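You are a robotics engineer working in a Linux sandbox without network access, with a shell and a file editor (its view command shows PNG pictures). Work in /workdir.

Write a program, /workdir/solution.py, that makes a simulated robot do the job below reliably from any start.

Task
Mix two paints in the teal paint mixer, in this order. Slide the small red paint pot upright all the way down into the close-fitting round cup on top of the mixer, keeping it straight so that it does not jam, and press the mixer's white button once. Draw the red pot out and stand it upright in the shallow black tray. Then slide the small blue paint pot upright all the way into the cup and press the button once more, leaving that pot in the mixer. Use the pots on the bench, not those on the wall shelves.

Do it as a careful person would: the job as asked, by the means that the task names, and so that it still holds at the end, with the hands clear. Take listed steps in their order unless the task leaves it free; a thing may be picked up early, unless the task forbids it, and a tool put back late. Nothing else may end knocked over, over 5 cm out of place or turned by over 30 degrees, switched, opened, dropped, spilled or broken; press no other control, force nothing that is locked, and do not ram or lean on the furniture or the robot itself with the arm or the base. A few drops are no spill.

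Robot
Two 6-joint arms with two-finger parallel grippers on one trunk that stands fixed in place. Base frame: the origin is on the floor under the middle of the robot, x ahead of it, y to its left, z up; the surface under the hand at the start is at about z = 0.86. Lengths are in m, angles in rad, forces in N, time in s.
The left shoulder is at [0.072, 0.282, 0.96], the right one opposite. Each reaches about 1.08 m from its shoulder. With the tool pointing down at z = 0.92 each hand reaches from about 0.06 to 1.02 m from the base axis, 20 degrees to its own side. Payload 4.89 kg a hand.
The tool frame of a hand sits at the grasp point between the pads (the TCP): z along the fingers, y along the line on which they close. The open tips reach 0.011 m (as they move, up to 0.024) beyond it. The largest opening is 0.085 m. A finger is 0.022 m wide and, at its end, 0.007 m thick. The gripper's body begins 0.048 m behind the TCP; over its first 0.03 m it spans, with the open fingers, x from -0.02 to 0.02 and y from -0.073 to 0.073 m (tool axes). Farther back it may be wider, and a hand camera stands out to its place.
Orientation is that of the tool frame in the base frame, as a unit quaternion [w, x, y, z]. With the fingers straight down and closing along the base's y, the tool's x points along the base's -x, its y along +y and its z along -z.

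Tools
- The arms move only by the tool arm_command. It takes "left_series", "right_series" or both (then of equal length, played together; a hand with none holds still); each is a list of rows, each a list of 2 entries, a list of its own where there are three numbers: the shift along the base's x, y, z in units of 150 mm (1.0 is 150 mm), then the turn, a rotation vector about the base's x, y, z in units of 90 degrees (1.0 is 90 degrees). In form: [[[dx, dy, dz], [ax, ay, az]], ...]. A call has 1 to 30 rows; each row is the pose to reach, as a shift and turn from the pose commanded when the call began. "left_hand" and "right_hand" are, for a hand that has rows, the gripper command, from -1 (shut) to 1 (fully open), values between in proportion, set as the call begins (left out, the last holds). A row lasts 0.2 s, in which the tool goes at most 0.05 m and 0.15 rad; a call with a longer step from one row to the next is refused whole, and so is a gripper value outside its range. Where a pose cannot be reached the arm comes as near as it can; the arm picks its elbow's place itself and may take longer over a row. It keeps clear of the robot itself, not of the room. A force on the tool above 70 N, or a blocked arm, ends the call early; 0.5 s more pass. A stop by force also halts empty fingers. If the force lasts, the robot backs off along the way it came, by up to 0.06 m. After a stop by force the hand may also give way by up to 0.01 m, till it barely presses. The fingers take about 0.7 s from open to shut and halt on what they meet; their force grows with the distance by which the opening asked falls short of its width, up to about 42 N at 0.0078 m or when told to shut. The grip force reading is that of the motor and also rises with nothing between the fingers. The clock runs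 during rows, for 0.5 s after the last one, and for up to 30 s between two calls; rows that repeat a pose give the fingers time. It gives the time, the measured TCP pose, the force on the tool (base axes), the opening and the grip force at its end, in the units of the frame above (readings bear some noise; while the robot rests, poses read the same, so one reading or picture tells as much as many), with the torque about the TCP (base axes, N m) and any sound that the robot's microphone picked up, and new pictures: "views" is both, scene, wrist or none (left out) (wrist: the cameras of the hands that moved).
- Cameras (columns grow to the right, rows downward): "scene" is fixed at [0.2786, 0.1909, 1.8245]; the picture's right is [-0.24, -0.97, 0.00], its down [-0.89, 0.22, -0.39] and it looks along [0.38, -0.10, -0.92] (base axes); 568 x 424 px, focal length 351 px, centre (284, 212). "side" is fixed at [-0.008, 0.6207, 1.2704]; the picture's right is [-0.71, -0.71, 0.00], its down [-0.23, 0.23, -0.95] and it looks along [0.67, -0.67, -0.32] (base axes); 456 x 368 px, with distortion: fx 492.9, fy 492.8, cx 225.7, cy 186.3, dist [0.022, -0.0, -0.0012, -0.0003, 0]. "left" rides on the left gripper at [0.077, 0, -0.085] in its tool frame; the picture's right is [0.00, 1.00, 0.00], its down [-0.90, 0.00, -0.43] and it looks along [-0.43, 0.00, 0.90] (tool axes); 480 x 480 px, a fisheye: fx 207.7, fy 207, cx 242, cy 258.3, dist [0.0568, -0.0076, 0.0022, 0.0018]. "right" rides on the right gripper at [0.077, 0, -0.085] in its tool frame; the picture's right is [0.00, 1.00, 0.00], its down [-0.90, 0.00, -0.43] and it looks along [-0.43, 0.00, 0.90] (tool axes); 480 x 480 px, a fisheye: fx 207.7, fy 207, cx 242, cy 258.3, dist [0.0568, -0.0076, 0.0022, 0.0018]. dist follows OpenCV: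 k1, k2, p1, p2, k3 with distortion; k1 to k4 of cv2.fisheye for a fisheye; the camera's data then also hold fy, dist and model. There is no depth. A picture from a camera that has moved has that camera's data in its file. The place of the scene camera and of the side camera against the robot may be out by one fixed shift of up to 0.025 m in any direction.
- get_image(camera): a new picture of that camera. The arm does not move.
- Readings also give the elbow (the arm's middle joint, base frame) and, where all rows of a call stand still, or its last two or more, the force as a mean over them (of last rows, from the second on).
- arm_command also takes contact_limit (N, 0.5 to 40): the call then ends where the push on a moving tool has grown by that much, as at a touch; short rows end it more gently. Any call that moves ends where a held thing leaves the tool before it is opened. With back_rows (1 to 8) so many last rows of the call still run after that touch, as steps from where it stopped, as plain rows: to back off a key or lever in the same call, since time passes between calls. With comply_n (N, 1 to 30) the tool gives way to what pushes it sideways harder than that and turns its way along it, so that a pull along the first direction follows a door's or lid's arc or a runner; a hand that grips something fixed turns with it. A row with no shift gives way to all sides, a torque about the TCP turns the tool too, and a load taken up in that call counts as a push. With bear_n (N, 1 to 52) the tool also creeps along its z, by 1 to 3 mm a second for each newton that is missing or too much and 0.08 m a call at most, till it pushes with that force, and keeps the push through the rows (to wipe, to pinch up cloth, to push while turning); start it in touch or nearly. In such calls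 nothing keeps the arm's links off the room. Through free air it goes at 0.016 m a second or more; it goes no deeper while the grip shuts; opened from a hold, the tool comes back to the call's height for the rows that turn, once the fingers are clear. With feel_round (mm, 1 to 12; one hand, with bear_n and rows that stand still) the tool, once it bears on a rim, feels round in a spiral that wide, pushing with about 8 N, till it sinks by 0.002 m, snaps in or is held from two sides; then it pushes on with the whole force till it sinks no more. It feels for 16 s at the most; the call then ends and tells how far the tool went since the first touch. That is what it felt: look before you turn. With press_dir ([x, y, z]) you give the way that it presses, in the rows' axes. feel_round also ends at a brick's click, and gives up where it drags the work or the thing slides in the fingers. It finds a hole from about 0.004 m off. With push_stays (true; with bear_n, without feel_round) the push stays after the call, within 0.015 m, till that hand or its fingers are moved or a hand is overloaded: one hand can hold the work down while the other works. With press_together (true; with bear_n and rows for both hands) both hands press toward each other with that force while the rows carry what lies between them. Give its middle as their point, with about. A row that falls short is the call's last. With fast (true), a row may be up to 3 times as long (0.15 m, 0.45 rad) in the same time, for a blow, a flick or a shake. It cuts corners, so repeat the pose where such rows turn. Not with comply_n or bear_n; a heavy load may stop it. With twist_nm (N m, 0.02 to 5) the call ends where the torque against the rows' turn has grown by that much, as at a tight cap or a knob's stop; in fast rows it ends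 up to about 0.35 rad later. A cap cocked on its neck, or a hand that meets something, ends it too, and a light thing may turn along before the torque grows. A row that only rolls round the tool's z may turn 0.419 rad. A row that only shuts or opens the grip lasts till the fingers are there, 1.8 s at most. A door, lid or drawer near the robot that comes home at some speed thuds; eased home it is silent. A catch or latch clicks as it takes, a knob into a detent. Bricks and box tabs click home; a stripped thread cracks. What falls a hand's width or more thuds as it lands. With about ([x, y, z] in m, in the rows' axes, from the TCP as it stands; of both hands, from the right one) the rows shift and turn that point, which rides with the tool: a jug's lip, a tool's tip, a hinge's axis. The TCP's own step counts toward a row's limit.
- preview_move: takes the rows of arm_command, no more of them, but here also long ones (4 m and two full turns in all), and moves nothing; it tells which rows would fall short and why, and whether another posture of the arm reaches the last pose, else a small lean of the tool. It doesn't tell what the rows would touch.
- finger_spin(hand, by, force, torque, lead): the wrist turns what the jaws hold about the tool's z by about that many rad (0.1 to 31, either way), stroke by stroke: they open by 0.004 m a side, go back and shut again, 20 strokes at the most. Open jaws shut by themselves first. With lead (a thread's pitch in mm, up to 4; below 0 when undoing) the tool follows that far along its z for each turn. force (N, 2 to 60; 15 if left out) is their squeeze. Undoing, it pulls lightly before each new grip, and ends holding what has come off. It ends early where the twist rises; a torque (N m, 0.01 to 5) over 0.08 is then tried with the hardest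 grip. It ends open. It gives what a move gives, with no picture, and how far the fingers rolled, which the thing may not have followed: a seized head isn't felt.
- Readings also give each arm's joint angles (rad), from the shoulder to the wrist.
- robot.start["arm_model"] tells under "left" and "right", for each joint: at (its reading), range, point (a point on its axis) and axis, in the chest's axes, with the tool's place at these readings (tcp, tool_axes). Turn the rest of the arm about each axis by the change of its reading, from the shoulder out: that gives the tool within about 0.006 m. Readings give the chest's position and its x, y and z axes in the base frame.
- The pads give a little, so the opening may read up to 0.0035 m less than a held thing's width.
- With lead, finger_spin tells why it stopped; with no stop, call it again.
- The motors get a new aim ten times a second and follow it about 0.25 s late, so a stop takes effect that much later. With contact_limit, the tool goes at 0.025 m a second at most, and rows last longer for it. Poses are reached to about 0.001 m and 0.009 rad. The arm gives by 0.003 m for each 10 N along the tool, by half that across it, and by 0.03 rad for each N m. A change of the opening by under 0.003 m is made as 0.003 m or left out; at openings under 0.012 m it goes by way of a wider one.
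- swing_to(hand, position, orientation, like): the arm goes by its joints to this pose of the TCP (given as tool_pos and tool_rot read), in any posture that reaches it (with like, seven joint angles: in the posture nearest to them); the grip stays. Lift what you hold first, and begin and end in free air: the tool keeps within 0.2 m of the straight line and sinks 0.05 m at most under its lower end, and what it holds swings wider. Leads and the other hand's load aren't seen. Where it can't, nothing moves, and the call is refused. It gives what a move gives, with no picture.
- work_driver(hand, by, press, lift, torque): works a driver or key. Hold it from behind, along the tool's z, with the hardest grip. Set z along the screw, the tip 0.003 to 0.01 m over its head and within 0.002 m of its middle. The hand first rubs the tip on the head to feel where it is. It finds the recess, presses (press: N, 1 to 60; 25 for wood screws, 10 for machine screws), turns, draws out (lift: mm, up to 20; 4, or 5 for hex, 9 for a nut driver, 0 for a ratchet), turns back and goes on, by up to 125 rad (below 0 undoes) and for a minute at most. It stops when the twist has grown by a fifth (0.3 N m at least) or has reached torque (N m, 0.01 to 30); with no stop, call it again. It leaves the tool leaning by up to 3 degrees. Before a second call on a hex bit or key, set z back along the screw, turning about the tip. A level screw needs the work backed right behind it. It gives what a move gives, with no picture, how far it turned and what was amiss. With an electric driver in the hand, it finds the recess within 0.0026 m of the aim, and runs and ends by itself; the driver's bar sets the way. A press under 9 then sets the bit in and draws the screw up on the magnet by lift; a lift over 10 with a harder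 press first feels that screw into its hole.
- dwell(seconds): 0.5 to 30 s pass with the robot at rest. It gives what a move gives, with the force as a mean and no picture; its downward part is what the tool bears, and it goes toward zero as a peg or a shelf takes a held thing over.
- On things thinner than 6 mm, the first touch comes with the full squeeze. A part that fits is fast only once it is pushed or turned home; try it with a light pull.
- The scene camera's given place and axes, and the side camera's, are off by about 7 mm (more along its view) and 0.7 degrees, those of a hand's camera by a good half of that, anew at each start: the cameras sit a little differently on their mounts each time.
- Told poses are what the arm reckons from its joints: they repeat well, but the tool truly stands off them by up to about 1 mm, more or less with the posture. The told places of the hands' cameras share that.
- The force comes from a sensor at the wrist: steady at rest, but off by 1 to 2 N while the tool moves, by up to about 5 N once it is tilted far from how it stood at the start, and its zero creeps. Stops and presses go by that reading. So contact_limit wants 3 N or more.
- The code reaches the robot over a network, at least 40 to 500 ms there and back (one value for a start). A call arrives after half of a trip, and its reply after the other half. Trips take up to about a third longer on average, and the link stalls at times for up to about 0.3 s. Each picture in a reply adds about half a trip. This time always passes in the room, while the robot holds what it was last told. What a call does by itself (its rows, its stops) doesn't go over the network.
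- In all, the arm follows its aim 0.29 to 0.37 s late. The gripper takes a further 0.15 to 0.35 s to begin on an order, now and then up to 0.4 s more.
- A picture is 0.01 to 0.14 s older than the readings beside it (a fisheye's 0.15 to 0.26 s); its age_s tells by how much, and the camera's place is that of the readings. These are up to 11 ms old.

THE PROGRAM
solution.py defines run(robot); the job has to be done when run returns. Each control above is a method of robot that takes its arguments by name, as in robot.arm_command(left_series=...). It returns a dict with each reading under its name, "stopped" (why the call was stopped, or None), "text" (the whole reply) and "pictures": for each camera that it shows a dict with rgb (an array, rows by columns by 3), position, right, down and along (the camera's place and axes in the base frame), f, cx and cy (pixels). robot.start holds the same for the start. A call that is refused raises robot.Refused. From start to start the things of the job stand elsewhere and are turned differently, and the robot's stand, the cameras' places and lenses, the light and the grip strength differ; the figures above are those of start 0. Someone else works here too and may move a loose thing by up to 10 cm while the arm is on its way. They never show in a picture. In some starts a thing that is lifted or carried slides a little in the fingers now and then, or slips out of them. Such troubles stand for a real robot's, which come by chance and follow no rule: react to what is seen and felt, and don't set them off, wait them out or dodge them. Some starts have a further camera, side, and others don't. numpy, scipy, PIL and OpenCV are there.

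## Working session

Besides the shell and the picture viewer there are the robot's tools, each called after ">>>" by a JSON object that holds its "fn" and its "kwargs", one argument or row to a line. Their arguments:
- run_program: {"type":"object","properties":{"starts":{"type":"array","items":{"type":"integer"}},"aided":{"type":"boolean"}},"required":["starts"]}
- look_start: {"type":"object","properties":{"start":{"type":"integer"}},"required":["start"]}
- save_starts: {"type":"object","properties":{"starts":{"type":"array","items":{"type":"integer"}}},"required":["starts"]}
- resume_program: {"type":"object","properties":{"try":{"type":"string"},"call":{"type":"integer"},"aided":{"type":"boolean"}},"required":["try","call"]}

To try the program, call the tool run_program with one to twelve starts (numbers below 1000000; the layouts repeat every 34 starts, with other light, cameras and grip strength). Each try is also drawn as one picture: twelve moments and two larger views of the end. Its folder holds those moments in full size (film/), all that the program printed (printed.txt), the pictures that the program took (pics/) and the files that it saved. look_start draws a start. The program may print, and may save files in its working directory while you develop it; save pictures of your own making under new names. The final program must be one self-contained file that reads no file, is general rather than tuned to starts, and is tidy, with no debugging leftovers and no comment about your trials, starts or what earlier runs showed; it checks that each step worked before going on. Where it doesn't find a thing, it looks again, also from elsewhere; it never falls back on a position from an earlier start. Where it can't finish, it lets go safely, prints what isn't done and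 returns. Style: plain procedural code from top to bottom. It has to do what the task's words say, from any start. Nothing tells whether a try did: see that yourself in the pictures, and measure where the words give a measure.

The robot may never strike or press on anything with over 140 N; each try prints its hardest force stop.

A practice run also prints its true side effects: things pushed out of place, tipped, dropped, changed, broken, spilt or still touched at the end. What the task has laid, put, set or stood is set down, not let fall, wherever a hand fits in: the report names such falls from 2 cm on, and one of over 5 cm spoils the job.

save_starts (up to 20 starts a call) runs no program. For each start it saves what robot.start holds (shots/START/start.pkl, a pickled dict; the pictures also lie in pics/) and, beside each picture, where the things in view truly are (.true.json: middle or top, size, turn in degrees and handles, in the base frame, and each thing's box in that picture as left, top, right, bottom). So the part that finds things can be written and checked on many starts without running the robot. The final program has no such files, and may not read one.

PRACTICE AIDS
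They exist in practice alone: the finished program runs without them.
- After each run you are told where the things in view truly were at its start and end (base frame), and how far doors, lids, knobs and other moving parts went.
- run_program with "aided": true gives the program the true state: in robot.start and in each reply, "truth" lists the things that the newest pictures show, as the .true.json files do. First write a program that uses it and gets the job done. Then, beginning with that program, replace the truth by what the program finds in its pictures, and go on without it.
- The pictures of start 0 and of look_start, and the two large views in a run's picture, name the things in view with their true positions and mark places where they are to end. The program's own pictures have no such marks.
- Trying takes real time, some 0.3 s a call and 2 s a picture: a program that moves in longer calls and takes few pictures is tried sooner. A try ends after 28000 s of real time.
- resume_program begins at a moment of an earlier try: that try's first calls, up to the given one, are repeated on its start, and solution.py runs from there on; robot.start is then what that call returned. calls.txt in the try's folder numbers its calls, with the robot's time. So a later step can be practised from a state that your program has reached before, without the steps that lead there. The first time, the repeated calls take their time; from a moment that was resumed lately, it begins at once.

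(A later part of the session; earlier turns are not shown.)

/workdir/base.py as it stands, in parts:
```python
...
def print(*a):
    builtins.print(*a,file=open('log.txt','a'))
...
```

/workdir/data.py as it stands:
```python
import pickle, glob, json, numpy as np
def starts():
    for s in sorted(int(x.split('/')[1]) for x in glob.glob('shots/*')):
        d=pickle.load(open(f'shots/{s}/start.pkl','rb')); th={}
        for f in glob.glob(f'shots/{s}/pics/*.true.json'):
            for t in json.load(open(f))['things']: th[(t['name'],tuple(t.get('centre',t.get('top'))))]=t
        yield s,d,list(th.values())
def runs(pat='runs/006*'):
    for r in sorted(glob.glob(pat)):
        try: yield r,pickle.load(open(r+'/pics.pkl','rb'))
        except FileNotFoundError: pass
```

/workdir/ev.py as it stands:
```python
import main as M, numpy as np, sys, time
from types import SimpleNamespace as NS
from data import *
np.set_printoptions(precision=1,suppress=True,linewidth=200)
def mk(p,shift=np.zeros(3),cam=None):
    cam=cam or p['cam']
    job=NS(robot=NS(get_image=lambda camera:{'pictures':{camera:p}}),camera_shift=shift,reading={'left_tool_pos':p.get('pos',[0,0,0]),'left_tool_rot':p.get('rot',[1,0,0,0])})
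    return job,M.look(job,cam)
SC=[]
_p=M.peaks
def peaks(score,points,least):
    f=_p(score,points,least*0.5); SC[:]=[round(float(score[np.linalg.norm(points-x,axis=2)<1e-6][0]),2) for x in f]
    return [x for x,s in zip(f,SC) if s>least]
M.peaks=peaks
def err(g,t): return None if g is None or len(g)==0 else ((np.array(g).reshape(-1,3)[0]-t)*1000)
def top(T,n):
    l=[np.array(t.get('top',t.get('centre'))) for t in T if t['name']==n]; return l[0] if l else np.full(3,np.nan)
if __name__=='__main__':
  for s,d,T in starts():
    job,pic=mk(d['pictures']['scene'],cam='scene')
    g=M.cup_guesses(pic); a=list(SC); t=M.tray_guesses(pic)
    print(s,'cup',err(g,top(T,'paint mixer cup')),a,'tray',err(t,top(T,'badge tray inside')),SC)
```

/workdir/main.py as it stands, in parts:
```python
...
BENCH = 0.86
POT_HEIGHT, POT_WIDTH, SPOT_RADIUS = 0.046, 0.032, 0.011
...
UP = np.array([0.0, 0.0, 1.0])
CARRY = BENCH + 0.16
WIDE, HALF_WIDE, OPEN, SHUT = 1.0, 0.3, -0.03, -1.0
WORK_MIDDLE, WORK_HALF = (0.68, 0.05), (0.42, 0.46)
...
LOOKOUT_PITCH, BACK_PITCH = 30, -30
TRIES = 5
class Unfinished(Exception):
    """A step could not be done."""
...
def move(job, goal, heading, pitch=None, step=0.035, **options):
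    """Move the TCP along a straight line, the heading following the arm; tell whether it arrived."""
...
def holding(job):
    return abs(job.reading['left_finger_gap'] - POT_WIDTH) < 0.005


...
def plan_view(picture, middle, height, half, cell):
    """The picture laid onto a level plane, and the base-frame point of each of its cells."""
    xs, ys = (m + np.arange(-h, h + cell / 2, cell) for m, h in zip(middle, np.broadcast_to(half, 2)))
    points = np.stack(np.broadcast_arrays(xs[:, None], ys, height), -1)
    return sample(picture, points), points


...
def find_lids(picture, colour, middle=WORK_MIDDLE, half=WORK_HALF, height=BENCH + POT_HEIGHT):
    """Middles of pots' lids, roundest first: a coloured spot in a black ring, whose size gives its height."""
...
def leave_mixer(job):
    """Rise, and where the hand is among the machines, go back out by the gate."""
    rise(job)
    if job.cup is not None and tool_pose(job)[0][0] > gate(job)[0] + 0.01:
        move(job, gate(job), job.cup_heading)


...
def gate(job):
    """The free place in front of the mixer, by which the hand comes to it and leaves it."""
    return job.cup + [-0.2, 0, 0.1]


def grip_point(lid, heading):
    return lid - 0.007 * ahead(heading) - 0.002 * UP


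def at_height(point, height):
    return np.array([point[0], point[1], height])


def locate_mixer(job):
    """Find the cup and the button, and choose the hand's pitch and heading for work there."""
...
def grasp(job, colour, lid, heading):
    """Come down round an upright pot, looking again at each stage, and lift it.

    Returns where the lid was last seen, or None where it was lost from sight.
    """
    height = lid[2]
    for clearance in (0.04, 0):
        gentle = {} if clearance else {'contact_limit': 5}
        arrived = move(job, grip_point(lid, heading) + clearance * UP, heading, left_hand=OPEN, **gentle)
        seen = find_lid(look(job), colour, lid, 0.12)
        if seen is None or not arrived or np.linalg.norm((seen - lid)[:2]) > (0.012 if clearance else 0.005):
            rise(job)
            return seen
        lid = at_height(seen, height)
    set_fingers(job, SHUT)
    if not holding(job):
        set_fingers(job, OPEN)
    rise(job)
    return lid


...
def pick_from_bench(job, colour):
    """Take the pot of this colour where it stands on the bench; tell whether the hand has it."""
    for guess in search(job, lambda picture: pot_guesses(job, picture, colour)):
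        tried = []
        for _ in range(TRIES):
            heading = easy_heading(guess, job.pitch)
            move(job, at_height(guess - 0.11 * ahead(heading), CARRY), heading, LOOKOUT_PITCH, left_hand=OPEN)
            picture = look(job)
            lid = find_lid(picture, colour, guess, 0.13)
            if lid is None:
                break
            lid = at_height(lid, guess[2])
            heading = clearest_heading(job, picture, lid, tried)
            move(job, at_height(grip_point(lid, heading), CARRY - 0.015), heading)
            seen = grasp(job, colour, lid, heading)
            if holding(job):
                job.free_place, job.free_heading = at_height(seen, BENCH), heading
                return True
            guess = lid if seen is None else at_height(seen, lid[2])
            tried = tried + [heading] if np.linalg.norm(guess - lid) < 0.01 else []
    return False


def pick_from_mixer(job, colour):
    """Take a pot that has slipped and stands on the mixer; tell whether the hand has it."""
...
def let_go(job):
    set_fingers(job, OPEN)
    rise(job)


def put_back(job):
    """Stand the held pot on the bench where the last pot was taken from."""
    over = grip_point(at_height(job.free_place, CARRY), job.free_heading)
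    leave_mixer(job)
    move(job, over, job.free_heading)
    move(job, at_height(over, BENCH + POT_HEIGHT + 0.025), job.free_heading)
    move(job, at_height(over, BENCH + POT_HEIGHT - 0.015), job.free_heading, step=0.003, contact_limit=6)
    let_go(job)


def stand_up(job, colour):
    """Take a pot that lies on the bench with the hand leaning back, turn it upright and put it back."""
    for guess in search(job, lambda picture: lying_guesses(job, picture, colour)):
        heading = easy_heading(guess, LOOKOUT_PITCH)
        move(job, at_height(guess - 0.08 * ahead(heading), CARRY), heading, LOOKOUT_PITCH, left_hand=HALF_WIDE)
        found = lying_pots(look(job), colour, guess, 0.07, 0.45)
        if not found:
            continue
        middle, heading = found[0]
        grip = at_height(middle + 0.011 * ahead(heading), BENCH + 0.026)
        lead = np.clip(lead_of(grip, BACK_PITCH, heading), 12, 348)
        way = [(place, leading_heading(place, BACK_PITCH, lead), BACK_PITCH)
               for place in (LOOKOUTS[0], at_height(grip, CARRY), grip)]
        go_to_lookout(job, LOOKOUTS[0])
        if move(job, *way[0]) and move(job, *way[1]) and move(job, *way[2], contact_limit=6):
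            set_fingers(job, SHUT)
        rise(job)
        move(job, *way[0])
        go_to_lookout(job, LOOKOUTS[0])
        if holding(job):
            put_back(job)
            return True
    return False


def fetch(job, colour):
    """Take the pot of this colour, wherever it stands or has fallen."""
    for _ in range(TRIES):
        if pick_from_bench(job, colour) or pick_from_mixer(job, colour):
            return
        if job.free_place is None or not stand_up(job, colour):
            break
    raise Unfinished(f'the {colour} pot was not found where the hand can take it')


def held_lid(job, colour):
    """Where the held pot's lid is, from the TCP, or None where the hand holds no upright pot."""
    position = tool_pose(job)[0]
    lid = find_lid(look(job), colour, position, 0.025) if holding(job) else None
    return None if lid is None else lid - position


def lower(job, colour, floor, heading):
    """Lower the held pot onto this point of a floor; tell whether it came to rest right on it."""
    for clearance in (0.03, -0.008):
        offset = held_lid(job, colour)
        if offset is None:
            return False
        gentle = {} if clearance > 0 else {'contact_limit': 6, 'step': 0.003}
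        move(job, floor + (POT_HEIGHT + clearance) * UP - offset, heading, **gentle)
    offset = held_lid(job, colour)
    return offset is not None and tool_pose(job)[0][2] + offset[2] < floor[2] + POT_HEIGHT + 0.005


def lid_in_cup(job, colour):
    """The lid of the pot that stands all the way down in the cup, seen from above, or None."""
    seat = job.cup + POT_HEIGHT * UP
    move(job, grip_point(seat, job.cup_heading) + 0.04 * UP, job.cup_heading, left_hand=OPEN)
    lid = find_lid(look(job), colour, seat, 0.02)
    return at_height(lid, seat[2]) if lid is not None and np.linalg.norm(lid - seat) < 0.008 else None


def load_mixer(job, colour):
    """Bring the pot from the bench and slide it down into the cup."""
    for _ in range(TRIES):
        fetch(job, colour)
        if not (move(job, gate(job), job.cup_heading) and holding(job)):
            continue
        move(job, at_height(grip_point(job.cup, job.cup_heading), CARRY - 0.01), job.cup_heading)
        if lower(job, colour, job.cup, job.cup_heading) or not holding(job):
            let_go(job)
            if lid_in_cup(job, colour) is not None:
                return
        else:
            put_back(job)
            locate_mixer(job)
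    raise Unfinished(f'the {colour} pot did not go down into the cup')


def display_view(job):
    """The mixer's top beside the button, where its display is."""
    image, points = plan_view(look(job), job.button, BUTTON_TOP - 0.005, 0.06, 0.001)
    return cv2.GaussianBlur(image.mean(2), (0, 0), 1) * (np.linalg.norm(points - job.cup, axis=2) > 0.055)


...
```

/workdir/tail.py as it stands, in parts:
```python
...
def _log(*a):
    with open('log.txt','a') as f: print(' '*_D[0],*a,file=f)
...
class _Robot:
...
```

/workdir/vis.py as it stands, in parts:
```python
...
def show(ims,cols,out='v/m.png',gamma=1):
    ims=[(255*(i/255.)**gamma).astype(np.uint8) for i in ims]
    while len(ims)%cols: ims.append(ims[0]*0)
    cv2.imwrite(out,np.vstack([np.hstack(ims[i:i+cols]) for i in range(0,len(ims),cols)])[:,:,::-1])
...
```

View /workdir/v/m.png

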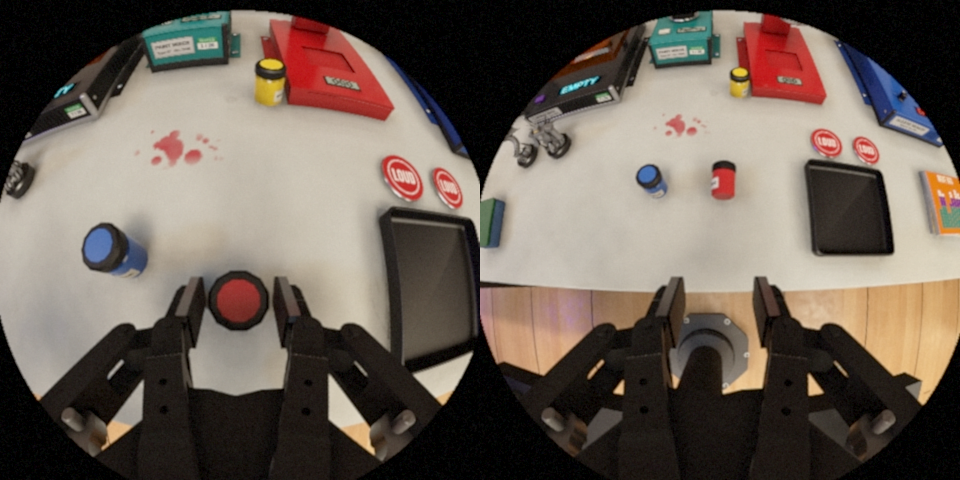

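```bash
cd /workdir && python - <<'E'
s=open('main.py').read()
def rep(a,b):
    global s
    assert s.count(a)==1,a
    s=s.replace(a,b)
def between(a,b,new):
    global s
    i=s.index(a); j=s.index(b,i)
    s=s[:i]+new+s[j:]
rep('''            seen = grasp(job, colour, lid, heading)
            if holding(job):
                job.free_place, job.free_heading = at_height(seen, BENCH), heading
                return True
''','''            job.free_place, job.free_heading = at_height(lid, BENCH), heading
            seen = grasp(job, colour, lid, heading)
            if holding(job):
                return True
''')
between('def put_back(','def stand_up(','''def put_back(job, pitch=None):
    """Stand the held pot on the bench where the last pot was taken from."""
    over = grip_point(at_height(job.free_place, CARRY), job.free_heading)
    leave_mixer(job)
    move(job, over, job.free_heading, pitch)
    move(job, at_height(over, BENCH + POT_HEIGHT + 0.025), job.free_heading, pitch)
    move(job, at_height(over, BENCH + POT_HEIGHT - 0.015), job.free_heading, pitch, step=0.003, contact_limit=6)
    let_go(job)


''')
rep('''            put_back(job)
            return True''','''            put_back(job, BACK_PITCH + 82)
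            return True''')
rep("if pick_from_bench(job, colour) or pick_from_mixer(job, colour):","if holding(job) or pick_from_bench(job, colour) or pick_from_mixer(job, colour):")
rep('''        if not holding(job):
            fetch(job, colour)
''','''        fetch(job, colour)
''')
rep('''def lower(job''','''def held_straight(job, colour):
    """Whether the pot still sits high in the fingers; one that has slid far down hangs askew."""
    offset = held_lid(job, colour)
    return offset is not None and offset[2] > -0.008


def lower(job''')
between('def load_mixer(','def display_view(','''def load_mixer(job, colour):
    """Bring the pot from the bench and slide it down into the cup."""
    for _ in range(2 * TRIES):
        fetch(job, colour)
        if not (move(job, gate(job), job.cup_heading) and held_straight(job, colour)):
            if holding(job):
                put_back(job)
            continue
        move(job, at_height(grip_point(job.cup, job.cup_heading), CARRY - 0.01), job.cup_heading)
        if held_straight(job, colour) and lower(job, colour, job.cup, job.cup_heading) or not holding(job):
            let_go(job)
            if lid_in_cup(job, colour) is not None:
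                return
        else:
            put_back(job)
            locate_mixer(job)
    raise Unfinished(f'the {colour} pot did not go down into the cup')


''')
rep("WIDE, HALF_WIDE, OPEN, SHUT = 1.0, 0.3, -0.03, -1.0","WIDE, HALF_WIDE, OPEN, SHUT = 1.0, 0.15, -0.03, -1.0")
open('main.py','w').write(s)
E
cat > inject2.py <<'E'

# ---- fault injection: tip the pot over in the k-th lift
import zlib as _z
_KS=__KS__
_K=[None,0]
_plain=_Robot.__getattr__
def _faulty(s,n):
    g=_plain(s,n)
    if n!='arm_command': return g
    def h(**k):
        if _K[0] is None:
            _K[0]=_KS[_z.crc32(s.start['pictures']['scene']['rgb'].tobytes())%len(_KS)]; _log('FAULT plan',_K[0])
        rows=k.get('left_series')
        if rows and abs(s.last['left_finger_gap']-0.032)<0.004 and 'left_hand' not in k and rows[-1][0][2]>0.6 and s.last['left_tool_pos'][2]<0.92:
            _K[1]+=1
            if _K[1]==_K[0][0]:
                _log('FAULT now')
                ax=Rotation.from_quat(np.roll(s.last['left_tool_rot'],-1)).as_matrix()
                tip,spin,up=_K[0][1:]
                R=lambda t:list((Rotation.from_rotvec(t*np.radians(spin)*UP)*Rotation.from_rotvec(t*np.radians(tip)*ax[:,1])).as_rotvec()/(np.pi/2))
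                g(left_series=[[[0,0,t*up/0.15],[0,0,0]] for t in (.33,.66,1)])
                g(left_series=[[[0,0,0],R(t)] for t in np.linspace(0,1,25)[1:]])
                g(left_series=[[[0,0,0],[0,0,0]]]*4,left_hand=0.1)
                g(left_series=[[[0,0,t*0.05/0.15],[0,0,0]] for t in (.33,.66,1)])
                return dict(g(left_series=[[[0,0,0],list(-t*np.array(R(1)))] for t in np.linspace(0,1,25)[1:]],left_hand=-1),stopped='injected')
        return g(**k)
    return h
_Robot.__getattr__=_faulty
E
cat > buildg.sh <<'E'
cat main.py tail.py > solution.py; sed "s/__KS__/$1/" inject2.py >> solution.py
E
sh buildg.sh "[(1,-60,0,0.03),(1,-60,70,0.03),(2,-60,0,0.04),(2,-60,110,0.03),(1,-60,140,0.03),(2,-55,40,0.05)]"; python -c "import ast;ast.parse(open('solution.py').read())"
```

```text
(no output)
```

>>> {"fn": "run_program", "kwargs": {
  "starts": [8,9,10,12,13,17],
  "aided": true
}}

```text
start 8: the program ran to its end; ended at 180 s after 86 calls; force stops 0; side effects: bright paint pot was let fall 4 cm into its place; picture: runs/014_start8/film.png
truly, at the start (base frame, m): bright paint pot middle [0.736, -0.033, 0.883], turned 158.0 degrees; paint mixer cup top [0.985, 0.04, 0.926], turned -90.0 degrees; paint mixer shake button middle [0.915, 0.07, 0.923], slid to -0.0 (shut 0.0, open 0.002); badge tray inside top [0.523, -0.13, 0.863], turned 0.0 degrees; bright paint pot middle [0.586, 0.092, 0.883], turned 65.0 degrees; sponge middle [0.57, 0.43, 0.876]; raw robot casting middle [0.705, 0.26, 0.896], turned -90.0 degrees; raw dragon casting middle [0.705, 0.35, 0.913], turned -90.0 degrees; badge tray middle [0.523, -0.13, 0.87], turned 0.0 degrees; water jug middle [0.645, 0.57, 0.932], turned -90.0 degrees; badge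 press lever middle [0.848, -0.15, 1.191], turned to -0.0 degrees (shut 0.0, open 35.0)
truly, at the end (base frame, m): bright paint pot middle [0.739, -0.041, 0.876], turned 108.0 degrees; paint mixer cup top [0.985, 0.04, 0.926], turned -90.0 degrees; paint mixer shake button middle [0.915, 0.07, 0.923], slid to -0.0 (shut 0.0, open 0.002); badge tray inside top [0.523, -0.13, 0.863], turned 0.0 degrees; bright paint pot middle [0.586, 0.092, 0.883], turned 65.0 degrees; badge tray middle [0.523, -0.13, 0.87], turned 0.0 degrees; raw robot casting middle [0.705, 0.26, 0.896], turned -90.0 degrees; bright paint pot middle [0.738, 0.03, 0.883], turned 0.0 degrees; badge blank middle [0.638, -0.11, 0.862], turned -90.0 degrees; raw dragon casting middle [0.705, 0.35, 0.913], turned -90.0 degrees; sponge middle [0.57, 0.43, 0.876]; badge blank middle [0.638, -0.19, 0.862], turned -90.0 degrees
truly, parts that move: paint mixer shake button slides from 0 (shut) to 2 (open) mm: -0 at the start, -0 to -0 on the way, -0 at the end; badge press lever turns from 0 (shut) to 35 (open) degrees: -0 at the start, -0 to -0 on the way, -0 at the end; badge press ram slides from 0 (shut) to 87 (open) mm: -0 at the start, -0 to -0 on the way, -0 at the end; curing box start button slides from 0 (shut) to 2 (open) mm: -0 at the start, -0 to -0 on the way, -0 at the end; paint mixer spinning cup turns from 0 (shut) to 360 (open) degrees: 0 at the start, 0 to 0 on the way, 0 at the end; curing box hood turns from 0 (shut) to 85 (open) degrees: -0 at the start, -0 to -0 on the way, -0 at the end; sleeve sealer dwell knob turns from 0 (shut) to 60 (open) degrees: 0 at the start, 0 to 0 on the way, 0 at the end
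Stopped: the red pot was not found where the hand can take it. Not done: red pot into the cup, mix the red paint, red pot into the tray, blue pot into the cup, mix the blue paint.

start 9: the program ran to its end; ended at 294 s after 162 calls; force stops 0; side effects: none; picture: runs/014_start9/film.png
truly, at the start (base frame, m): bright paint pot middle [0.62, 0.236, 0.883], turned 39.0 degrees; paint mixer cup top [0.985, -0.01, 0.926], turned -90.0 degrees; paint mixer shake button middle [0.915, 0.02, 0.923], slid to -0.0 (shut 0.0, open 0.002); badge tray inside top [0.57, -0.21, 0.863], turned 0.0 degrees; bright paint pot middle [0.482, 0.092, 0.883], turned 10.0 degrees; badge press lever middle [0.848, -0.2, 1.191], turned to -0.0 degrees (shut 0.0, open 35.0); badge tray middle [0.57, -0.21, 0.87], turned 0.0 degrees; badge blank middle [0.685, -0.27, 0.862], turned -90.0 degrees; badge blank middle [0.685, -0.19, 0.862], turned -90.0 degrees; badge press ram middle [0.87, -0.2, 1.043], slid to -0.0 (shut 0.0, open 0.087); sponge middle [0.57, 0.38, 0.876]; raw robot casting middle [0.705, 0.21, 0.896], turned -90.0 degrees
truly, at the end (base frame, m): bright paint pot middle [0.572, -0.209, 0.887], turned 122.0 degrees; paint mixer cup top [0.985, -0.01, 0.926], turned -160.0 degrees; paint mixer shake button middle [0.915, 0.02, 0.923], slid to -0.0 (shut 0.0, open 0.002); badge tray inside top [0.57, -0.21, 0.863], turned 0.0 degrees; bright paint pot middle [0.985, -0.01, 0.949], turned -169.0 degrees; raw robot casting middle [0.705, 0.21, 0.896], turned -90.0 degrees; sponge middle [0.57, 0.38, 0.876]; raw dragon casting middle [0.705, 0.3, 0.913], turned -90.0 degrees; badge tray middle [0.57, -0.21, 0.87], turned 0.0 degrees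; bright paint pot middle [0.785, -0.05, 0.883], turned 0.0 degrees; curing box start button middle [0.82, 0.28, 0.903], slid to -0.0 (shut 0.0, open 0.002)
truly, parts that move: paint mixer shake button slides from 0 (shut) to 2 (open) mm: -0 at the start, -0 to 2.5 on the way, -0 at the end; badge press lever turns from 0 (shut) to 35 (open) degrees: -0 at the start, -0 to -0 on the way, -0 at the end; badge press ram slides from 0 (shut) to 87 (open) mm: -0 at the start, -0 to -0 on the way, -0 at the end; curing box start button slides from 0 (shut) to 2 (open) mm: -0 at the start, -0 to -0 on the way, -0 at the end; curing box hood turns from 0 (shut) to 85 (open) degrees: -0 at the start, -0 to -0 on the way, -0 at the end; sleeve sealer dwell knob turns from 0 (shut) to 60 (open) degrees: 0 at the start, 0 to 0 on the way, 0 at the end; paint mixer spinning cup turns from 0 (shut) to 360 (open) degrees: 0 at the start, -734.3 to 789.6 on the way, 789.6 at the end; ultrasonic bath start button slides from 0 (shut) to 2 (open) mm: -0 at the start, -0 to -0 on the way, -0 at the end

start 10: the program ran to its end; ended at 427 s after 222 calls; force stops 0; side effects: none; picture: runs/014_start10/film.png
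truly, at the start (base frame, m): bright paint pot middle [0.395, 0.177, 0.883], turned 81.0 degrees; paint mixer cup top [0.885, -0.06, 0.926], turned -90.0 degrees; paint mixer shake button middle [0.815, -0.03, 0.923], slid to -0.0 (shut 0.0, open 0.002); badge tray inside top [0.47, -0.141, 0.863], turned 0.0 degrees; bright paint pot middle [0.501, 0.05, 0.883], turned 132.0 degrees; badge press lever middle [0.748, -0.25, 1.191], turned to -0.0 degrees (shut 0.0, open 35.0); badge press ram middle [0.77, -0.25, 1.043], slid to -0.0 (shut 0.0, open 0.087); badge blank middle [0.585, -0.201, 0.862], turned -90.0 degrees; badge tray middle [0.47, -0.141, 0.87], turned 0.0 degrees; badge blank middle [0.585, -0.121, 0.862], turned -90.0 degrees; raw dragon casting middle [0.605, 0.25, 0.913], turned -90.0 degrees; raw robot casting middle [0.605, 0.16, 0.896], turned -90.0 degrees; sponge middle [0.47, 0.33, 0.876]; curing box start button middle [0.72, 0.23, 0.903], slid to -0.0 (shut 0.0, open 0.002); water jug middle [0.545, 0.47, 0.932], turned -90.0 degrees; sleeve sealer dwell knob middle [0.7, -0.475, 0.919], turned to 0.0 degrees (shut 0.0, open 60.0)
truly, at the end (base frame, m): bright paint pot middle [0.47, -0.141, 0.887], turned 106.0 degrees; paint mixer cup top [0.885, -0.06, 0.926], turned -18.0 degrees; paint mixer shake button middle [0.815, -0.03, 0.923], slid to -0.0 (shut 0.0, open 0.002); badge tray inside top [0.47, -0.141, 0.863], turned 0.0 degrees; bright paint pot middle [0.884, -0.06, 0.949], turned -124.0 degrees; raw robot casting middle [0.605, 0.16, 0.896], turned -90.0 degrees; raw dragon casting middle [0.605, 0.25, 0.913], turned -90.0 degrees; sponge middle [0.47, 0.33, 0.876]; bright paint pot middle [0.685, 0.019, 0.883], turned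 0.0 degrees; curing box start button middle [0.72, 0.23, 0.903], slid to -0.0 (shut 0.0, open 0.002); badge tray middle [0.47, -0.141, 0.87], turned 0.0 degrees; badge blank middle [0.585, -0.121, 0.862], turned -90.0 degrees; night bus bagged disc middle [0.506, -0.599, 0.876], turned -86.0 degrees; water jug middle [0.545, 0.47, 0.932], turned -90.0 degrees; slow tide bagged disc middle [0.505, -0.6, 0.865], turned -90.0 degrees; curing box hood middle [0.864, 0.16, 0.985], turned to -0.0 degrees (shut 0.0, open 85.0)
truly, parts that move: paint mixer shake button slides from 0 (shut) to 2 (open) mm: -0 at the start, -0 to 2.5 on the way, -0 at the end; badge press lever turns from 0 (shut) to 35 (open) degrees: -0 at the start, -0 to -0 on the way, -0 at the end; badge press ram slides from 0 (shut) to 87 (open) mm: -0 at the start, -0 to -0 on the way, -0 at the end; curing box start button slides from 0 (shut) to 2 (open) mm: -0 at the start, -0 to -0 on the way, -0 at the end; sleeve sealer dwell knob turns from 0 (shut) to 60 (open) degrees: 0 at the start, 0 to 0 on the way, 0 at the end; curing box hood turns from 0 (shut) to 85 (open) degrees: -0 at the start, -0 to -0 on the way, -0 at the end; ultrasonic bath start button slides from 0 (shut) to 2 (open) mm: -0 at the start, -0 to -0 on the way, -0 at the end; paint mixer spinning cup turns from 0 (shut) to 360 (open) degrees: 0 at the start, -797.2 to 418.4 on the way, -792 at the end

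start 12: the program ran to its end; ended at 541 s after 286 calls; force stops 0; side effects: none; picture: runs/014_start12/film.png
truly, at the start (base frame, m): bright paint pot middle [0.468, 0.162, 0.883], turned -147.0 degrees; paint mixer cup top [0.935, -0.06, 0.926], turned -90.0 degrees; paint mixer shake button middle [0.865, -0.03, 0.923], slid to -0.0 (shut 0.0, open 0.002); badge tray inside top [0.52, -0.149, 0.863], turned 0.0 degrees; bright paint pot middle [0.449, 0.094, 0.883], turned -23.0 degrees; badge press lever middle [0.798, -0.25, 1.191], turned to -0.0 degrees (shut 0.0, open 35.0); sponge middle [0.52, 0.33, 0.876]; raw dragon casting middle [0.655, 0.25, 0.913], turned -90.0 degrees; raw robot casting middle [0.655, 0.16, 0.896], turned -90.0 degrees; badge press ram middle [0.82, -0.25, 1.043], slid to -0.0 (shut 0.0, open 0.087); badge tray middle [0.52, -0.149, 0.87], turned 0.0 degrees; water jug middle [0.595, 0.47, 0.932], turned -90.0 degrees; badge blank middle [0.635, -0.209, 0.862], turned -90.0 degrees; curing box start button middle [0.77, 0.23, 0.903], slid to -0.0 (shut 0.0, open 0.002); badge blank middle [0.635, -0.129, 0.862], turned -90.0 degrees; bright paint pot middle [0.735, 0.011, 0.883], turned 0.0 degrees
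truly, at the end (base frame, m): bright paint pot middle [0.521, -0.149, 0.887], turned 0.0 degrees; paint mixer cup top [0.935, -0.06, 0.926], turned 50.0 degrees; paint mixer shake button middle [0.865, -0.03, 0.923], slid to -0.0 (shut 0.0, open 0.002); badge tray inside top [0.52, -0.149, 0.863], turned 0.0 degrees; bright paint pot middle [0.454, 0.138, 0.883], turned 28.0 degrees; raw robot casting middle [0.655, 0.16, 0.896], turned -90.0 degrees; sponge middle [0.52, 0.33, 0.876]; raw dragon casting middle [0.655, 0.25, 0.913], turned -90.0 degrees; badge tray middle [0.52, -0.149, 0.87], turned 0.0 degrees; bright paint pot middle [0.735, 0.011, 0.883], turned 0.0 degrees; curing box start button middle [0.77, 0.23, 0.903], slid to -0.0 (shut 0.0, open 0.002); badge blank middle [0.635, -0.129, 0.862], turned -90.0 degrees; water jug middle [0.595, 0.47, 0.932], turned -90.0 degrees; night bus bagged disc middle [0.556, -0.599, 0.876], turned -86.0 degrees; slow tide bagged disc middle [0.555, -0.6, 0.865], turned -90.0 degrees
truly, parts that move: paint mixer shake button slides from 0 (shut) to 2 (open) mm: -0 at the start, -0 to 2.5 on the way, -0 at the end; badge press lever turns from 0 (shut) to 35 (open) degrees: -0 at the start, -0 to -0 on the way, -0 at the end; badge press ram slides from 0 (shut) to 87 (open) mm: -0 at the start, -0 to -0 on the way, -0 at the end; curing box start button slides from 0 (shut) to 2 (open) mm: -0 at the start, -0 to -0 on the way, -0 at the end; curing box hood turns from 0 (shut) to 85 (open) degrees: -0 at the start, -0 to -0 on the way, -0 at the end; paint mixer spinning cup turns from 0 (shut) to 360 (open) degrees: 0 at the start, -130.4 to 695.9 on the way, 579.7 at the end; sleeve sealer dwell knob turns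 from 0 (shut) to 60 (open) degrees: 0 at the start, 0 to 0 on the way, 0 at the end
Stopped: the blue pot did not go down into the cup. Not done: blue pot into the cup, mix the blue paint.

start 13: the program ran to its end; ended at 252 s after 168 calls; force stops 0; side effects: none; picture: runs/014_start13/film.png
truly, at the start (base frame, m): bright paint pot middle [0.499, 0.202, 0.883], turned -126.0 degrees; paint mixer cup top [0.935, -0.06, 0.926], turned -90.0 degrees; paint mixer shake button middle [0.865, -0.03, 0.923], slid to -0.0 (shut 0.0, open 0.002); badge tray inside top [0.52, -0.268, 0.863], turned 0.0 degrees; bright paint pot middle [0.563, 0.038, 0.883], turned -89.0 degrees; sponge middle [0.52, 0.33, 0.876]; raw robot casting middle [0.655, 0.16, 0.896], turned -90.0 degrees; raw dragon casting middle [0.655, 0.25, 0.913], turned -90.0 degrees
truly, at the end (base frame, m): bright paint pot middle [0.521, -0.267, 0.887], turned -16.0 degrees; paint mixer cup top [0.935, -0.06, 0.926], turned -71.0 degrees; paint mixer shake button middle [0.865, -0.03, 0.923], slid to -0.0 (shut 0.0, open 0.002); badge tray inside top [0.52, -0.268, 0.863], turned 0.0 degrees; bright paint pot middle [0.934, -0.059, 0.949], turned 176.0 degrees; raw robot casting middle [0.655, 0.16, 0.896], turned -90.0 degrees; sponge middle [0.52, 0.33, 0.876]; raw dragon casting middle [0.655, 0.25, 0.913], turned -90.0 degrees; curing box start button middle [0.77, 0.23, 0.903], slid to -0.0 (shut 0.0, open 0.002); bright paint pot middle [0.735, -0.108, 0.883], turned 0.0 degrees; water jug middle [0.595, 0.47, 0.932], turned -90.0 degrees; night bus bagged disc middle [0.556, -0.599, 0.876], turned -86.0 degrees; slow tide bagged disc middle [0.555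, -0.6, 0.865], turned -90.0 degrees
truly, parts that move: paint mixer shake button slides from 0 (shut) to 2 (open) mm: -0 at the start, -0 to 2.5 on the way, -0 at the end; curing box start button slides from 0 (shut) to 2 (open) mm: -0 at the start, -0 to -0 on the way, -0 at the end; badge press ram slides from 0 (shut) to 87 (open) mm: -0 at the start, -0 to -0 on the way, -0 at the end; badge press lever turns from 0 (shut) to 35 (open) degrees: -0 at the start, -0 to -0 on the way, -0 at the end; curing box hood turns from 0 (shut) to 85 (open) degrees: -0 at the start, -0 to -0 on the way, -0 at the end; paint mixer spinning cup turns from 0 (shut) to 360 (open) degrees: 0 at the start, -942.2 to 363.7 on the way, -378.9 at the end; sleeve sealer dwell knob turns from 0 (shut) to 60 (open) degrees: 0 at the start, 0 to 0 on the way, 0 at the end; ultrasonic bath start button slides from 0 (shut) to 2 (open) mm: -0 at the start, -0 to -0 on the way, -0 at the end

start 17: the program ran to its end; ended at 169 s after 87 calls; force stops 0; side effects: paint was dropped, not set down; bright paint pot was let fall 7 cm into its place; picture: runs/014_start17/film.png
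truly, at the start (base frame, m): bright paint pot middle [0.386, -0.062, 0.883], turned 179.0 degrees; paint mixer cup top [0.885, -0.01, 0.926], turned -90.0 degrees; paint mixer shake button middle [0.815, 0.02, 0.923], slid to -0.0 (shut 0.0, open 0.002); badge tray inside top [0.47, -0.218, 0.863], turned 0.0 degrees; bright paint pot middle [0.396, 0.006, 0.883], turned -133.0 degrees; badge press lever middle [0.748, -0.2, 1.191], turned to -0.0 degrees (shut 0.0, open 35.0); badge tray middle [0.47, -0.218, 0.87], turned 0.0 degrees; badge press ram middle [0.77, -0.2, 1.043], slid to -0.0 (shut 0.0, open 0.087); badge blank middle [0.585, -0.198, 0.862], turned -90.0 degrees; badge blank middle [0.585, -0.278, 0.862], turned -90.0 degrees
truly, at the end (base frame, m): bright paint pot middle [0.67, -0.025, 0.876], turned 127.0 degrees; paint mixer cup top [0.885, -0.01, 0.926], turned -90.0 degrees; paint mixer shake button middle [0.815, 0.02, 0.923], slid to -0.0 (shut 0.0, open 0.002); badge tray inside top [0.47, -0.218, 0.863], turned 0.0 degrees; bright paint pot middle [0.396, 0.006, 0.883], turned -133.0 degrees; bright paint pot middle [0.685, -0.062, 0.883], turned -1.0 degrees; badge press ram middle [0.77, -0.2, 1.043], slid to -0.0 (shut 0.0, open 0.087); paint mixer spinning cup middle [0.885, -0.01, 0.929], turned to 0.0 degrees (shut 0.0, open 360.0); badge press lever middle [0.748, -0.2, 1.191], turned to -0.0 degrees (shut 0.0, open 35.0); badge blank middle [0.585, -0.198, 0.862], turned -90.0 degrees; raw robot casting middle [0.605, 0.21, 0.896], turned -90.0 degrees; curing box hood middle [0.864, 0.21, 0.985], turned to -0.0 degrees (shut 0.0, open 85.0); curing box start button middle [0.72, 0.28, 0.903], slid to -0.0 (shut 0.0,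 open 0.002); badge blank middle [0.585, -0.278, 0.862], turned -90.0 degrees; badge tray middle [0.47, -0.218, 0.87], turned 0.0 degrees; raw dragon casting middle [0.605, 0.3, 0.913], turned -90.0 degrees
truly, parts that move: paint mixer shake button slides from 0 (shut) to 2 (open) mm: -0 at the start, -0 to -0 on the way, -0 at the end; badge press lever turns from 0 (shut) to 35 (open) degrees: -0 at the start, -0 to -0 on the way, -0 at the end; badge press ram slides from 0 (shut) to 87 (open) mm: -0 at the start, -0 to -0 on the way, -0 at the end; curing box start button slides from 0 (shut) to 2 (open) mm: -0 at the start, -0 to -0 on the way, -0 at the end; paint mixer spinning cup turns from 0 (shut) to 360 (open) degrees: 0 at the start, 0 to 0 on the way, 0 at the end; curing box hood turns from 0 (shut) to 85 (open) degrees: -0 at the start, -0 to -0 on the way, -0 at the end; sleeve sealer dwell knob turns from 0 (shut) to 60 (open) degrees: 0 at the start, 0 to 0 on the way, 0 at the end; ultrasonic bath start button slides from 0 (shut) to 2 (open) mm: -0 at the start, -0 to -0 on the way, -0 at the end
Stopped: row 1 steps farther than a row can; nothing moved. Not done: red pot into the cup, mix the red paint, red pot into the tray, blue pot into the cup, mix the blue paint.
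The hand could not be withdrawn: row 1 steps farther than a row can; nothing moved
```

```bash
cd /workdir && for s in 8 17; do echo == $s; grep "FAULT plan" runs/014_start$s/log.txt; sed -n '/stand_up/,$p' runs/014_start$s/log.txt | cut -c1-200 | sed 's/F \[[^]]*\]//' | head -17; done; echo; sed -n '/stand_up/,$p' runs/014_start17/log.txt | tail -8 | cut -c1-200
```

```text
== 8
 FAULT plan (1, -60, 0, 0.03)
  stand_up red
   #50 arm_c t 87.4 [0.4592, 0.12, 1.1198]  gap 0.0415 
   #51 pic 21 left
   -> lying_pots red = [(array([ 0.74 , -0.038,  0.882]), 30)]
   #52 arm_c t 91.5 [0.6602, -0.0384, 1.0198]  gap 0.0488 
   #53 pic 22 left ([0.739, -0.041, 0.876], 88)
   -> lying_pots red [ 0.74  -0.038  0.882] = [(array([ 0.74 , -0.04 ,  0.882]), 12)]
   #54 arm_c t 94.6 [0.4599, 0.1198, 1.1196]  gap 0.0488 
   #55 arm_c t 98.6 [0.4607, 0.1206, 1.1207]  gap 0.0488 
   #56 arm_c t 101.3 [0.6901, -0.0056, 1.0389]  gap 0.0488 
   #57 arm_c t 104.0 [0.4601, 0.1197, 1.1203]  gap 0.0488 
   #58 arm_c t 108.1 [0.4601, 0.1205, 1.1201]  gap 0.0488 
   #59 arm_c t 110.5 [0.42, -0.1, 1.1298]  gap 0.0488 
   #60 pic 23 left
   -> lying_pots red = [(array([ 0.744, -0.04 ,  0.882]), 12), (array([ 1.084, -0.13 ,  0.882]), 252)]
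   #61 arm_c t 114.7 [0.6642, -0.0395, 1.0194]  gap 0.0488 
   #62 pic 24 left ([0.739, -0.041, 0.876], 88)
== 17
 FAULT plan (2, -55, 40, 0.05)
  stand_up red
   #49 arm_c t 73.8 [0.4603, 0.1198, 1.1199]  gap 0.0413 
   #50 pic 23 left
   -> lying_pots red = [(array([ 0.672, -0.008,  0.882]), 18)]
   #51 arm_c t 77.4 [0.5913, -0.0088, 1.0206]  gap 0.0491 
   #52 pic 24 left ([0.67, -0.011, 0.876], 88)
   -> lying_pots red [ 0.672 -0.008  0.882] = [(array([ 0.67 , -0.01 ,  0.882]), 12)]
   #53 arm_c t 79.9 [0.4606, 0.1205, 1.1194]  gap 0.0491 
   #54 arm_c t 84.0 [0.4598, 0.1197, 1.1208]  gap 0.0491 
   #55 arm_c t 86.5 [0.6804, -0.0072, 1.0188]  gap 0.0491 
   #56 arm_c t 91.5 [0.681, -0.0076, 0.9217]  gap 0.0491 stopped in row 4 (left hand): the force on the tool changed by as much as was asked; the c
   #57 arm_c t 93.3 [0.6808, -0.0081, 1.0196]  gap 0.0491 
   #58 arm_c t 95.8 [0.4603, 0.1205, 1.1203]  gap 0.0491 
   #59 arm_c t 99.7 [0.4595, 0.1203, 1.1198]  gap 0.0491 
   #60 arm_c t 102.0 [0.4205, -0.1009, 1.1301]  gap 0.0491 
   #61 pic 25 left
   -> lying_pots red = [(array([ 0.674, -0.008,  0.882]), 6), (array([ 1.006, -0.318,  0.882]), 78)]

   FAULT now
   #80 arm_c t 154.3 [0.6814, -0.0071, 0.9368] F [0.0, 1.0, -0.6] gap 0.0321 
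   #81 arm_c t 158.4 [0.6838, -0.0152, 0.9526] F [2.1, -0.6, 0.7] gap 0.0321 stopped in row 16 (left hand): the arm was blocked (hand on something outside); the comman
   #82 arm_c t 160.3 [0.6835, -0.0169, 0.9558] F [0.3, 1.4, 0.5] gap 0.0464 heard: thud 
   #83 arm_c t 161.6 [0.6836, -0.0158, 1.0039] F [0.4, 1.8, 0.3] gap 0.0464 
   #84 arm_c t 167.2 [0.6842, -0.0158, 1.0041] F [0.4, -0.2, -0.9] gap 0.0 
 withdraw
  #86 arm_c t 168.4 [0.6839, -0.0158, 1.0206] F [0.3, -0.4, 0.0] gap 0.0 
```

```bash
cd /workdir && for s in 10 12; do echo == $s; grep "FAULT plan" runs/014_start$s/log.txt; sed -n '/FAULT now/,$p' runs/014_start$s/log.txt | grep "stand_up\|-> pick_from_bench\|-> held_lid\|put_back\|lower\|left the\|lying\|load_mi" | cut -c1-110 | awk '{$1=$1};1' | head -32 | tr '\n' ';'; done
```

```text
== 10
 FAULT plan (2, -60, 0, 0.04)
-> pick_from_bench = False;stand_up blue;-> lying_pots blue = [(array([0.496, 0.074, 0.882]), 18)];-> lying_pots blue [0.496 0.074 0.882] = [(array([0.494, 0.074, 0.882]), 18)];put_back 52;-> stand_up = True;#143 arm_c t 267.5 [0.4972, 0.0502, 1.0145] F [0.3, 0.9, 1.0] gap 0.0 stopped in row 5 (left hand): the he;-> pick_from_bench = False;stand_up blue;-> lying_pots blue = [];-> lying_pots blue = [(array([0.47 , 0.028, 0.882]), 186)];-> lying_pots blue [0.47 0.028 0.882] = [(array([0.476, 0.048, 0.882]), 180)];put_back 52;-> stand_up = True;-> pick_from_bench = True;-> held_lid = [ 0.0071 -0.0006 -0.0014];-> held_lid = [ 0.0072 -0.0009 -0.0017];lower blue [ 0.8846 -0.0597 0.926 ] -4.000;-> held_lid = [ 0.0071 -0.0008 -0.0012];-> held_lid = [ 0.0075 -0.0005 -0.0017];-> held_lid = [ 0.0075 -0.0008 -0.0013];-> lower = True;== 12
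 FAULT plan (2, -55, 40, 0.05)
-> pick_from_bench = True;put_back;-> pick_from_bench = True;put_back;-> pick_from_bench = True;put_back;-> pick_from_bench = True;put_back;-> pick_from_bench = True;put_back;-> pick_from_bench = True;put_back;-> pick_from_bench = True;put_back;-> pick_from_bench = True;put_back;-> pick_from_bench = True;put_back;-> pick_from_bench = True;put_back;
```

```bash
cd /workdir && sed -n '/FAULT now/,$p' runs/014_start12/log.txt | cut -c1-150 | sed 's/F \[[^]]*\]//' | sed -n '7,32p'; python - <<'E'
import pickle
from vis import *
P=pickle.load(open('/workdir/runs/014_start12/pics.pkl','rb'))
show([cv2.resize(p['rgb'][130:370,120:360],None,fx=1.2,fy=1.2) for p in P[-4:]],4,gamma=.7)
E
```

```text
   -> grasp = [0.4995 0.1569 0.906 ]
   #108 arm_c t 183.7 [0.3894, 0.1544, 1.0196]  gap 0.0412 
   #109 pic 40 left ([0.462, 0.145, 0.883], 0)
   -> find_lid blue [0.4995 0.1569 0.906 ] = [0.4619 0.1445 0.9091]
   -> clearest_heading . [0.4619 0.1445 0.906 ] = 11.024
   #110 arm_c t 186.1 [0.4557, 0.1429, 1.0048]  gap 0.0412 
   grasp blue [0.4619 0.1445 0.906 ] 11.024
    #111 arm_c t 187.7 [0.4547, 0.1428, 0.9449]  gap 0.0412 
    #112 pic 41 left ([0.462, 0.145, 0.883], 0)
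    -> find_lid blue [0.4619 0.1445 0.906 ] = [0.4625 0.145  0.9058]
    #113 arm_c t 191.0 [0.4556, 0.1442, 0.9037]  gap 0.0412 
    #114 pic 42 left ([0.462, 0.145, 0.883], 0)
    -> find_lid blue [0.4625 0.145  0.906 ] = [0.4622 0.1452 0.9043]
    #115 arm_c t 194.5 [0.4556, 0.1441, 0.9038]  gap 0.032 
    #116 arm_c t 196.7 [0.4557, 0.1441, 1.0198]  gap 0.032 
   -> grasp = [0.4622 0.1452 0.906 ]
  -> pick_from_bench = True
  #117 arm_c t 199.9 [0.7352, -0.0606, 1.0256]  gap 0.032 
  held_lid blue
   #118 pic 43 left ([0.741, -0.061, 1.005], 1)
   -> find_lid blue [ 0.7352 -0.0606  1.0256] = None
  put_back
   #119 arm_c t 203.6 [0.455, 0.1429, 1.018]  gap 0.032 
   #120 arm_c t 205.4 [0.4552, 0.1429, 0.9313]  gap 0.032 
   #121 arm_c t 208.7 [0.4553, 0.1431, 0.9038]  gap 0.032 stopped in row 12 (left hand): the force on the tool changed by as much a
   #122 arm_c t 211.4 [0.4553, 0.1431, 0.9038]  gap 0.0412 
```

View /workdir/v/m.png

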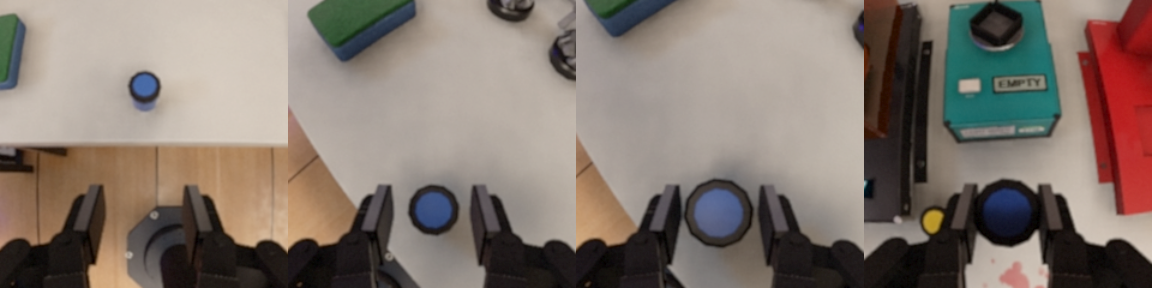

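```bash
cd /workdir && cat ev3.py | head -30; python - <<'E'
from ev import *
from vis import show
import cv2,pickle,re
np.set_printoptions(precision=3)
P=pickle.load(open('runs/014_start12/pics.pkl','rb'))
p=P[43]; job,pic=mk(p)
fc=M.fit_circle
def f(*a):
    r=fc(*a); print('fit',r); return r
M.fit_circle=f
print(M.find_lids(pic,'blue',p['pos'],0.045,p['pos'][2]),SC)
image,points=M.plan_view(pic,p['pos']+[0.007,0,0],p['pos'][2],0.03,0.0002)
print(image[150,::15].T); print(image[::15,150].T)
show([(np.clip(image*400,0,255)).astype(np.uint8)[::-1,::-1]],1)
E
```

```text
from ev import *
import re
from multiprocessing import Pool
def one(a):
    r,P=a; out=[]
    sh=np.array(re.findall(r'camera_shift = \[(.*)\]',open(r+'/log.txt').read())[0].split(),float)
    for i in (0,3):
        p=P[i]; job,pic=mk(p,sh)
        pots=[np.array(t['centre']) for q in P[:5] for t in q['truth'] if t['name']=='bright paint pot']
        for col in('red','blue'):
            G=M.lid_guesses(pic,col); sc=list(SC)
            if not G: out.append((r[5:],i,col,'MISSING',sc))
            for g,s in zip(G,sc):
                m,rad,share=M.fit_circle(pic,g,.011,(1,0,0) if col=='red' else (0,0,1),.003)
                true=min(np.linalg.norm((g-q)[:2]) for q in pots)<0.025
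                out.append((r[5:],i,col,true,s,round(rad*1000,1),round(share,2),g[:2].round(2).tolist()))
    return out
R=[o for l in Pool(4).map(one,list(runs(sys.argv[1]))) for o in l]
T=np.array([o[4:7] for o in R if o[3]==True]); print(len(T),'true: pct',np.percentile(T,[0,10,50,100],axis=0).round(2).tolist())
for o in R:
    if o[3]!=True or o[4]<.5 or o[6]<.7: print(*o)
fit (array([ 0.741, -0.059,  1.026]), np.float64(0.010745476955758924), np.float64(0.625))
[] [0.76]
[[1.109 0.159 0.043 0.288 0.286 0.071 0.006 0.021 0.036 0.037 0.031 0.035 0.041 0.031 0.017 0.014 0.086 0.065 0.167 0.113 0.044]
 [1.146 0.149 0.028 0.251 0.243 0.056 0.006 0.013 0.046 0.046 0.041 0.04  0.05  0.04  0.014 0.009 0.079 0.05  0.147 0.092 0.034]
 [1.144 0.132 0.025 0.244 0.232 0.051 0.006 0.018 0.116 0.125 0.119 0.126 0.133 0.116 0.02  0.01  0.065 0.043 0.132 0.084 0.032]]
[[1.089 1.087 1.063 1.047 1.017 1.07  1.048 0.043 0.013 0.042 0.031 0.032 0.054 0.07  0.091 0.106 0.064 0.426 0.811 0.76  0.717]
 [0.778 0.686 0.653 0.657 0.65  1.065 1.085 0.028 0.013 0.051 0.041 0.052 0.083 0.145 0.184 0.205 0.046 0.437 0.844 0.785 0.744]
 [0.779 0.696 0.664 0.666 0.654 1.062 1.082 0.016 0.023 0.121 0.119 0.156 0.253 0.436 0.52  0.534 0.052 0.432 0.845 0.781 0.739]]
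```

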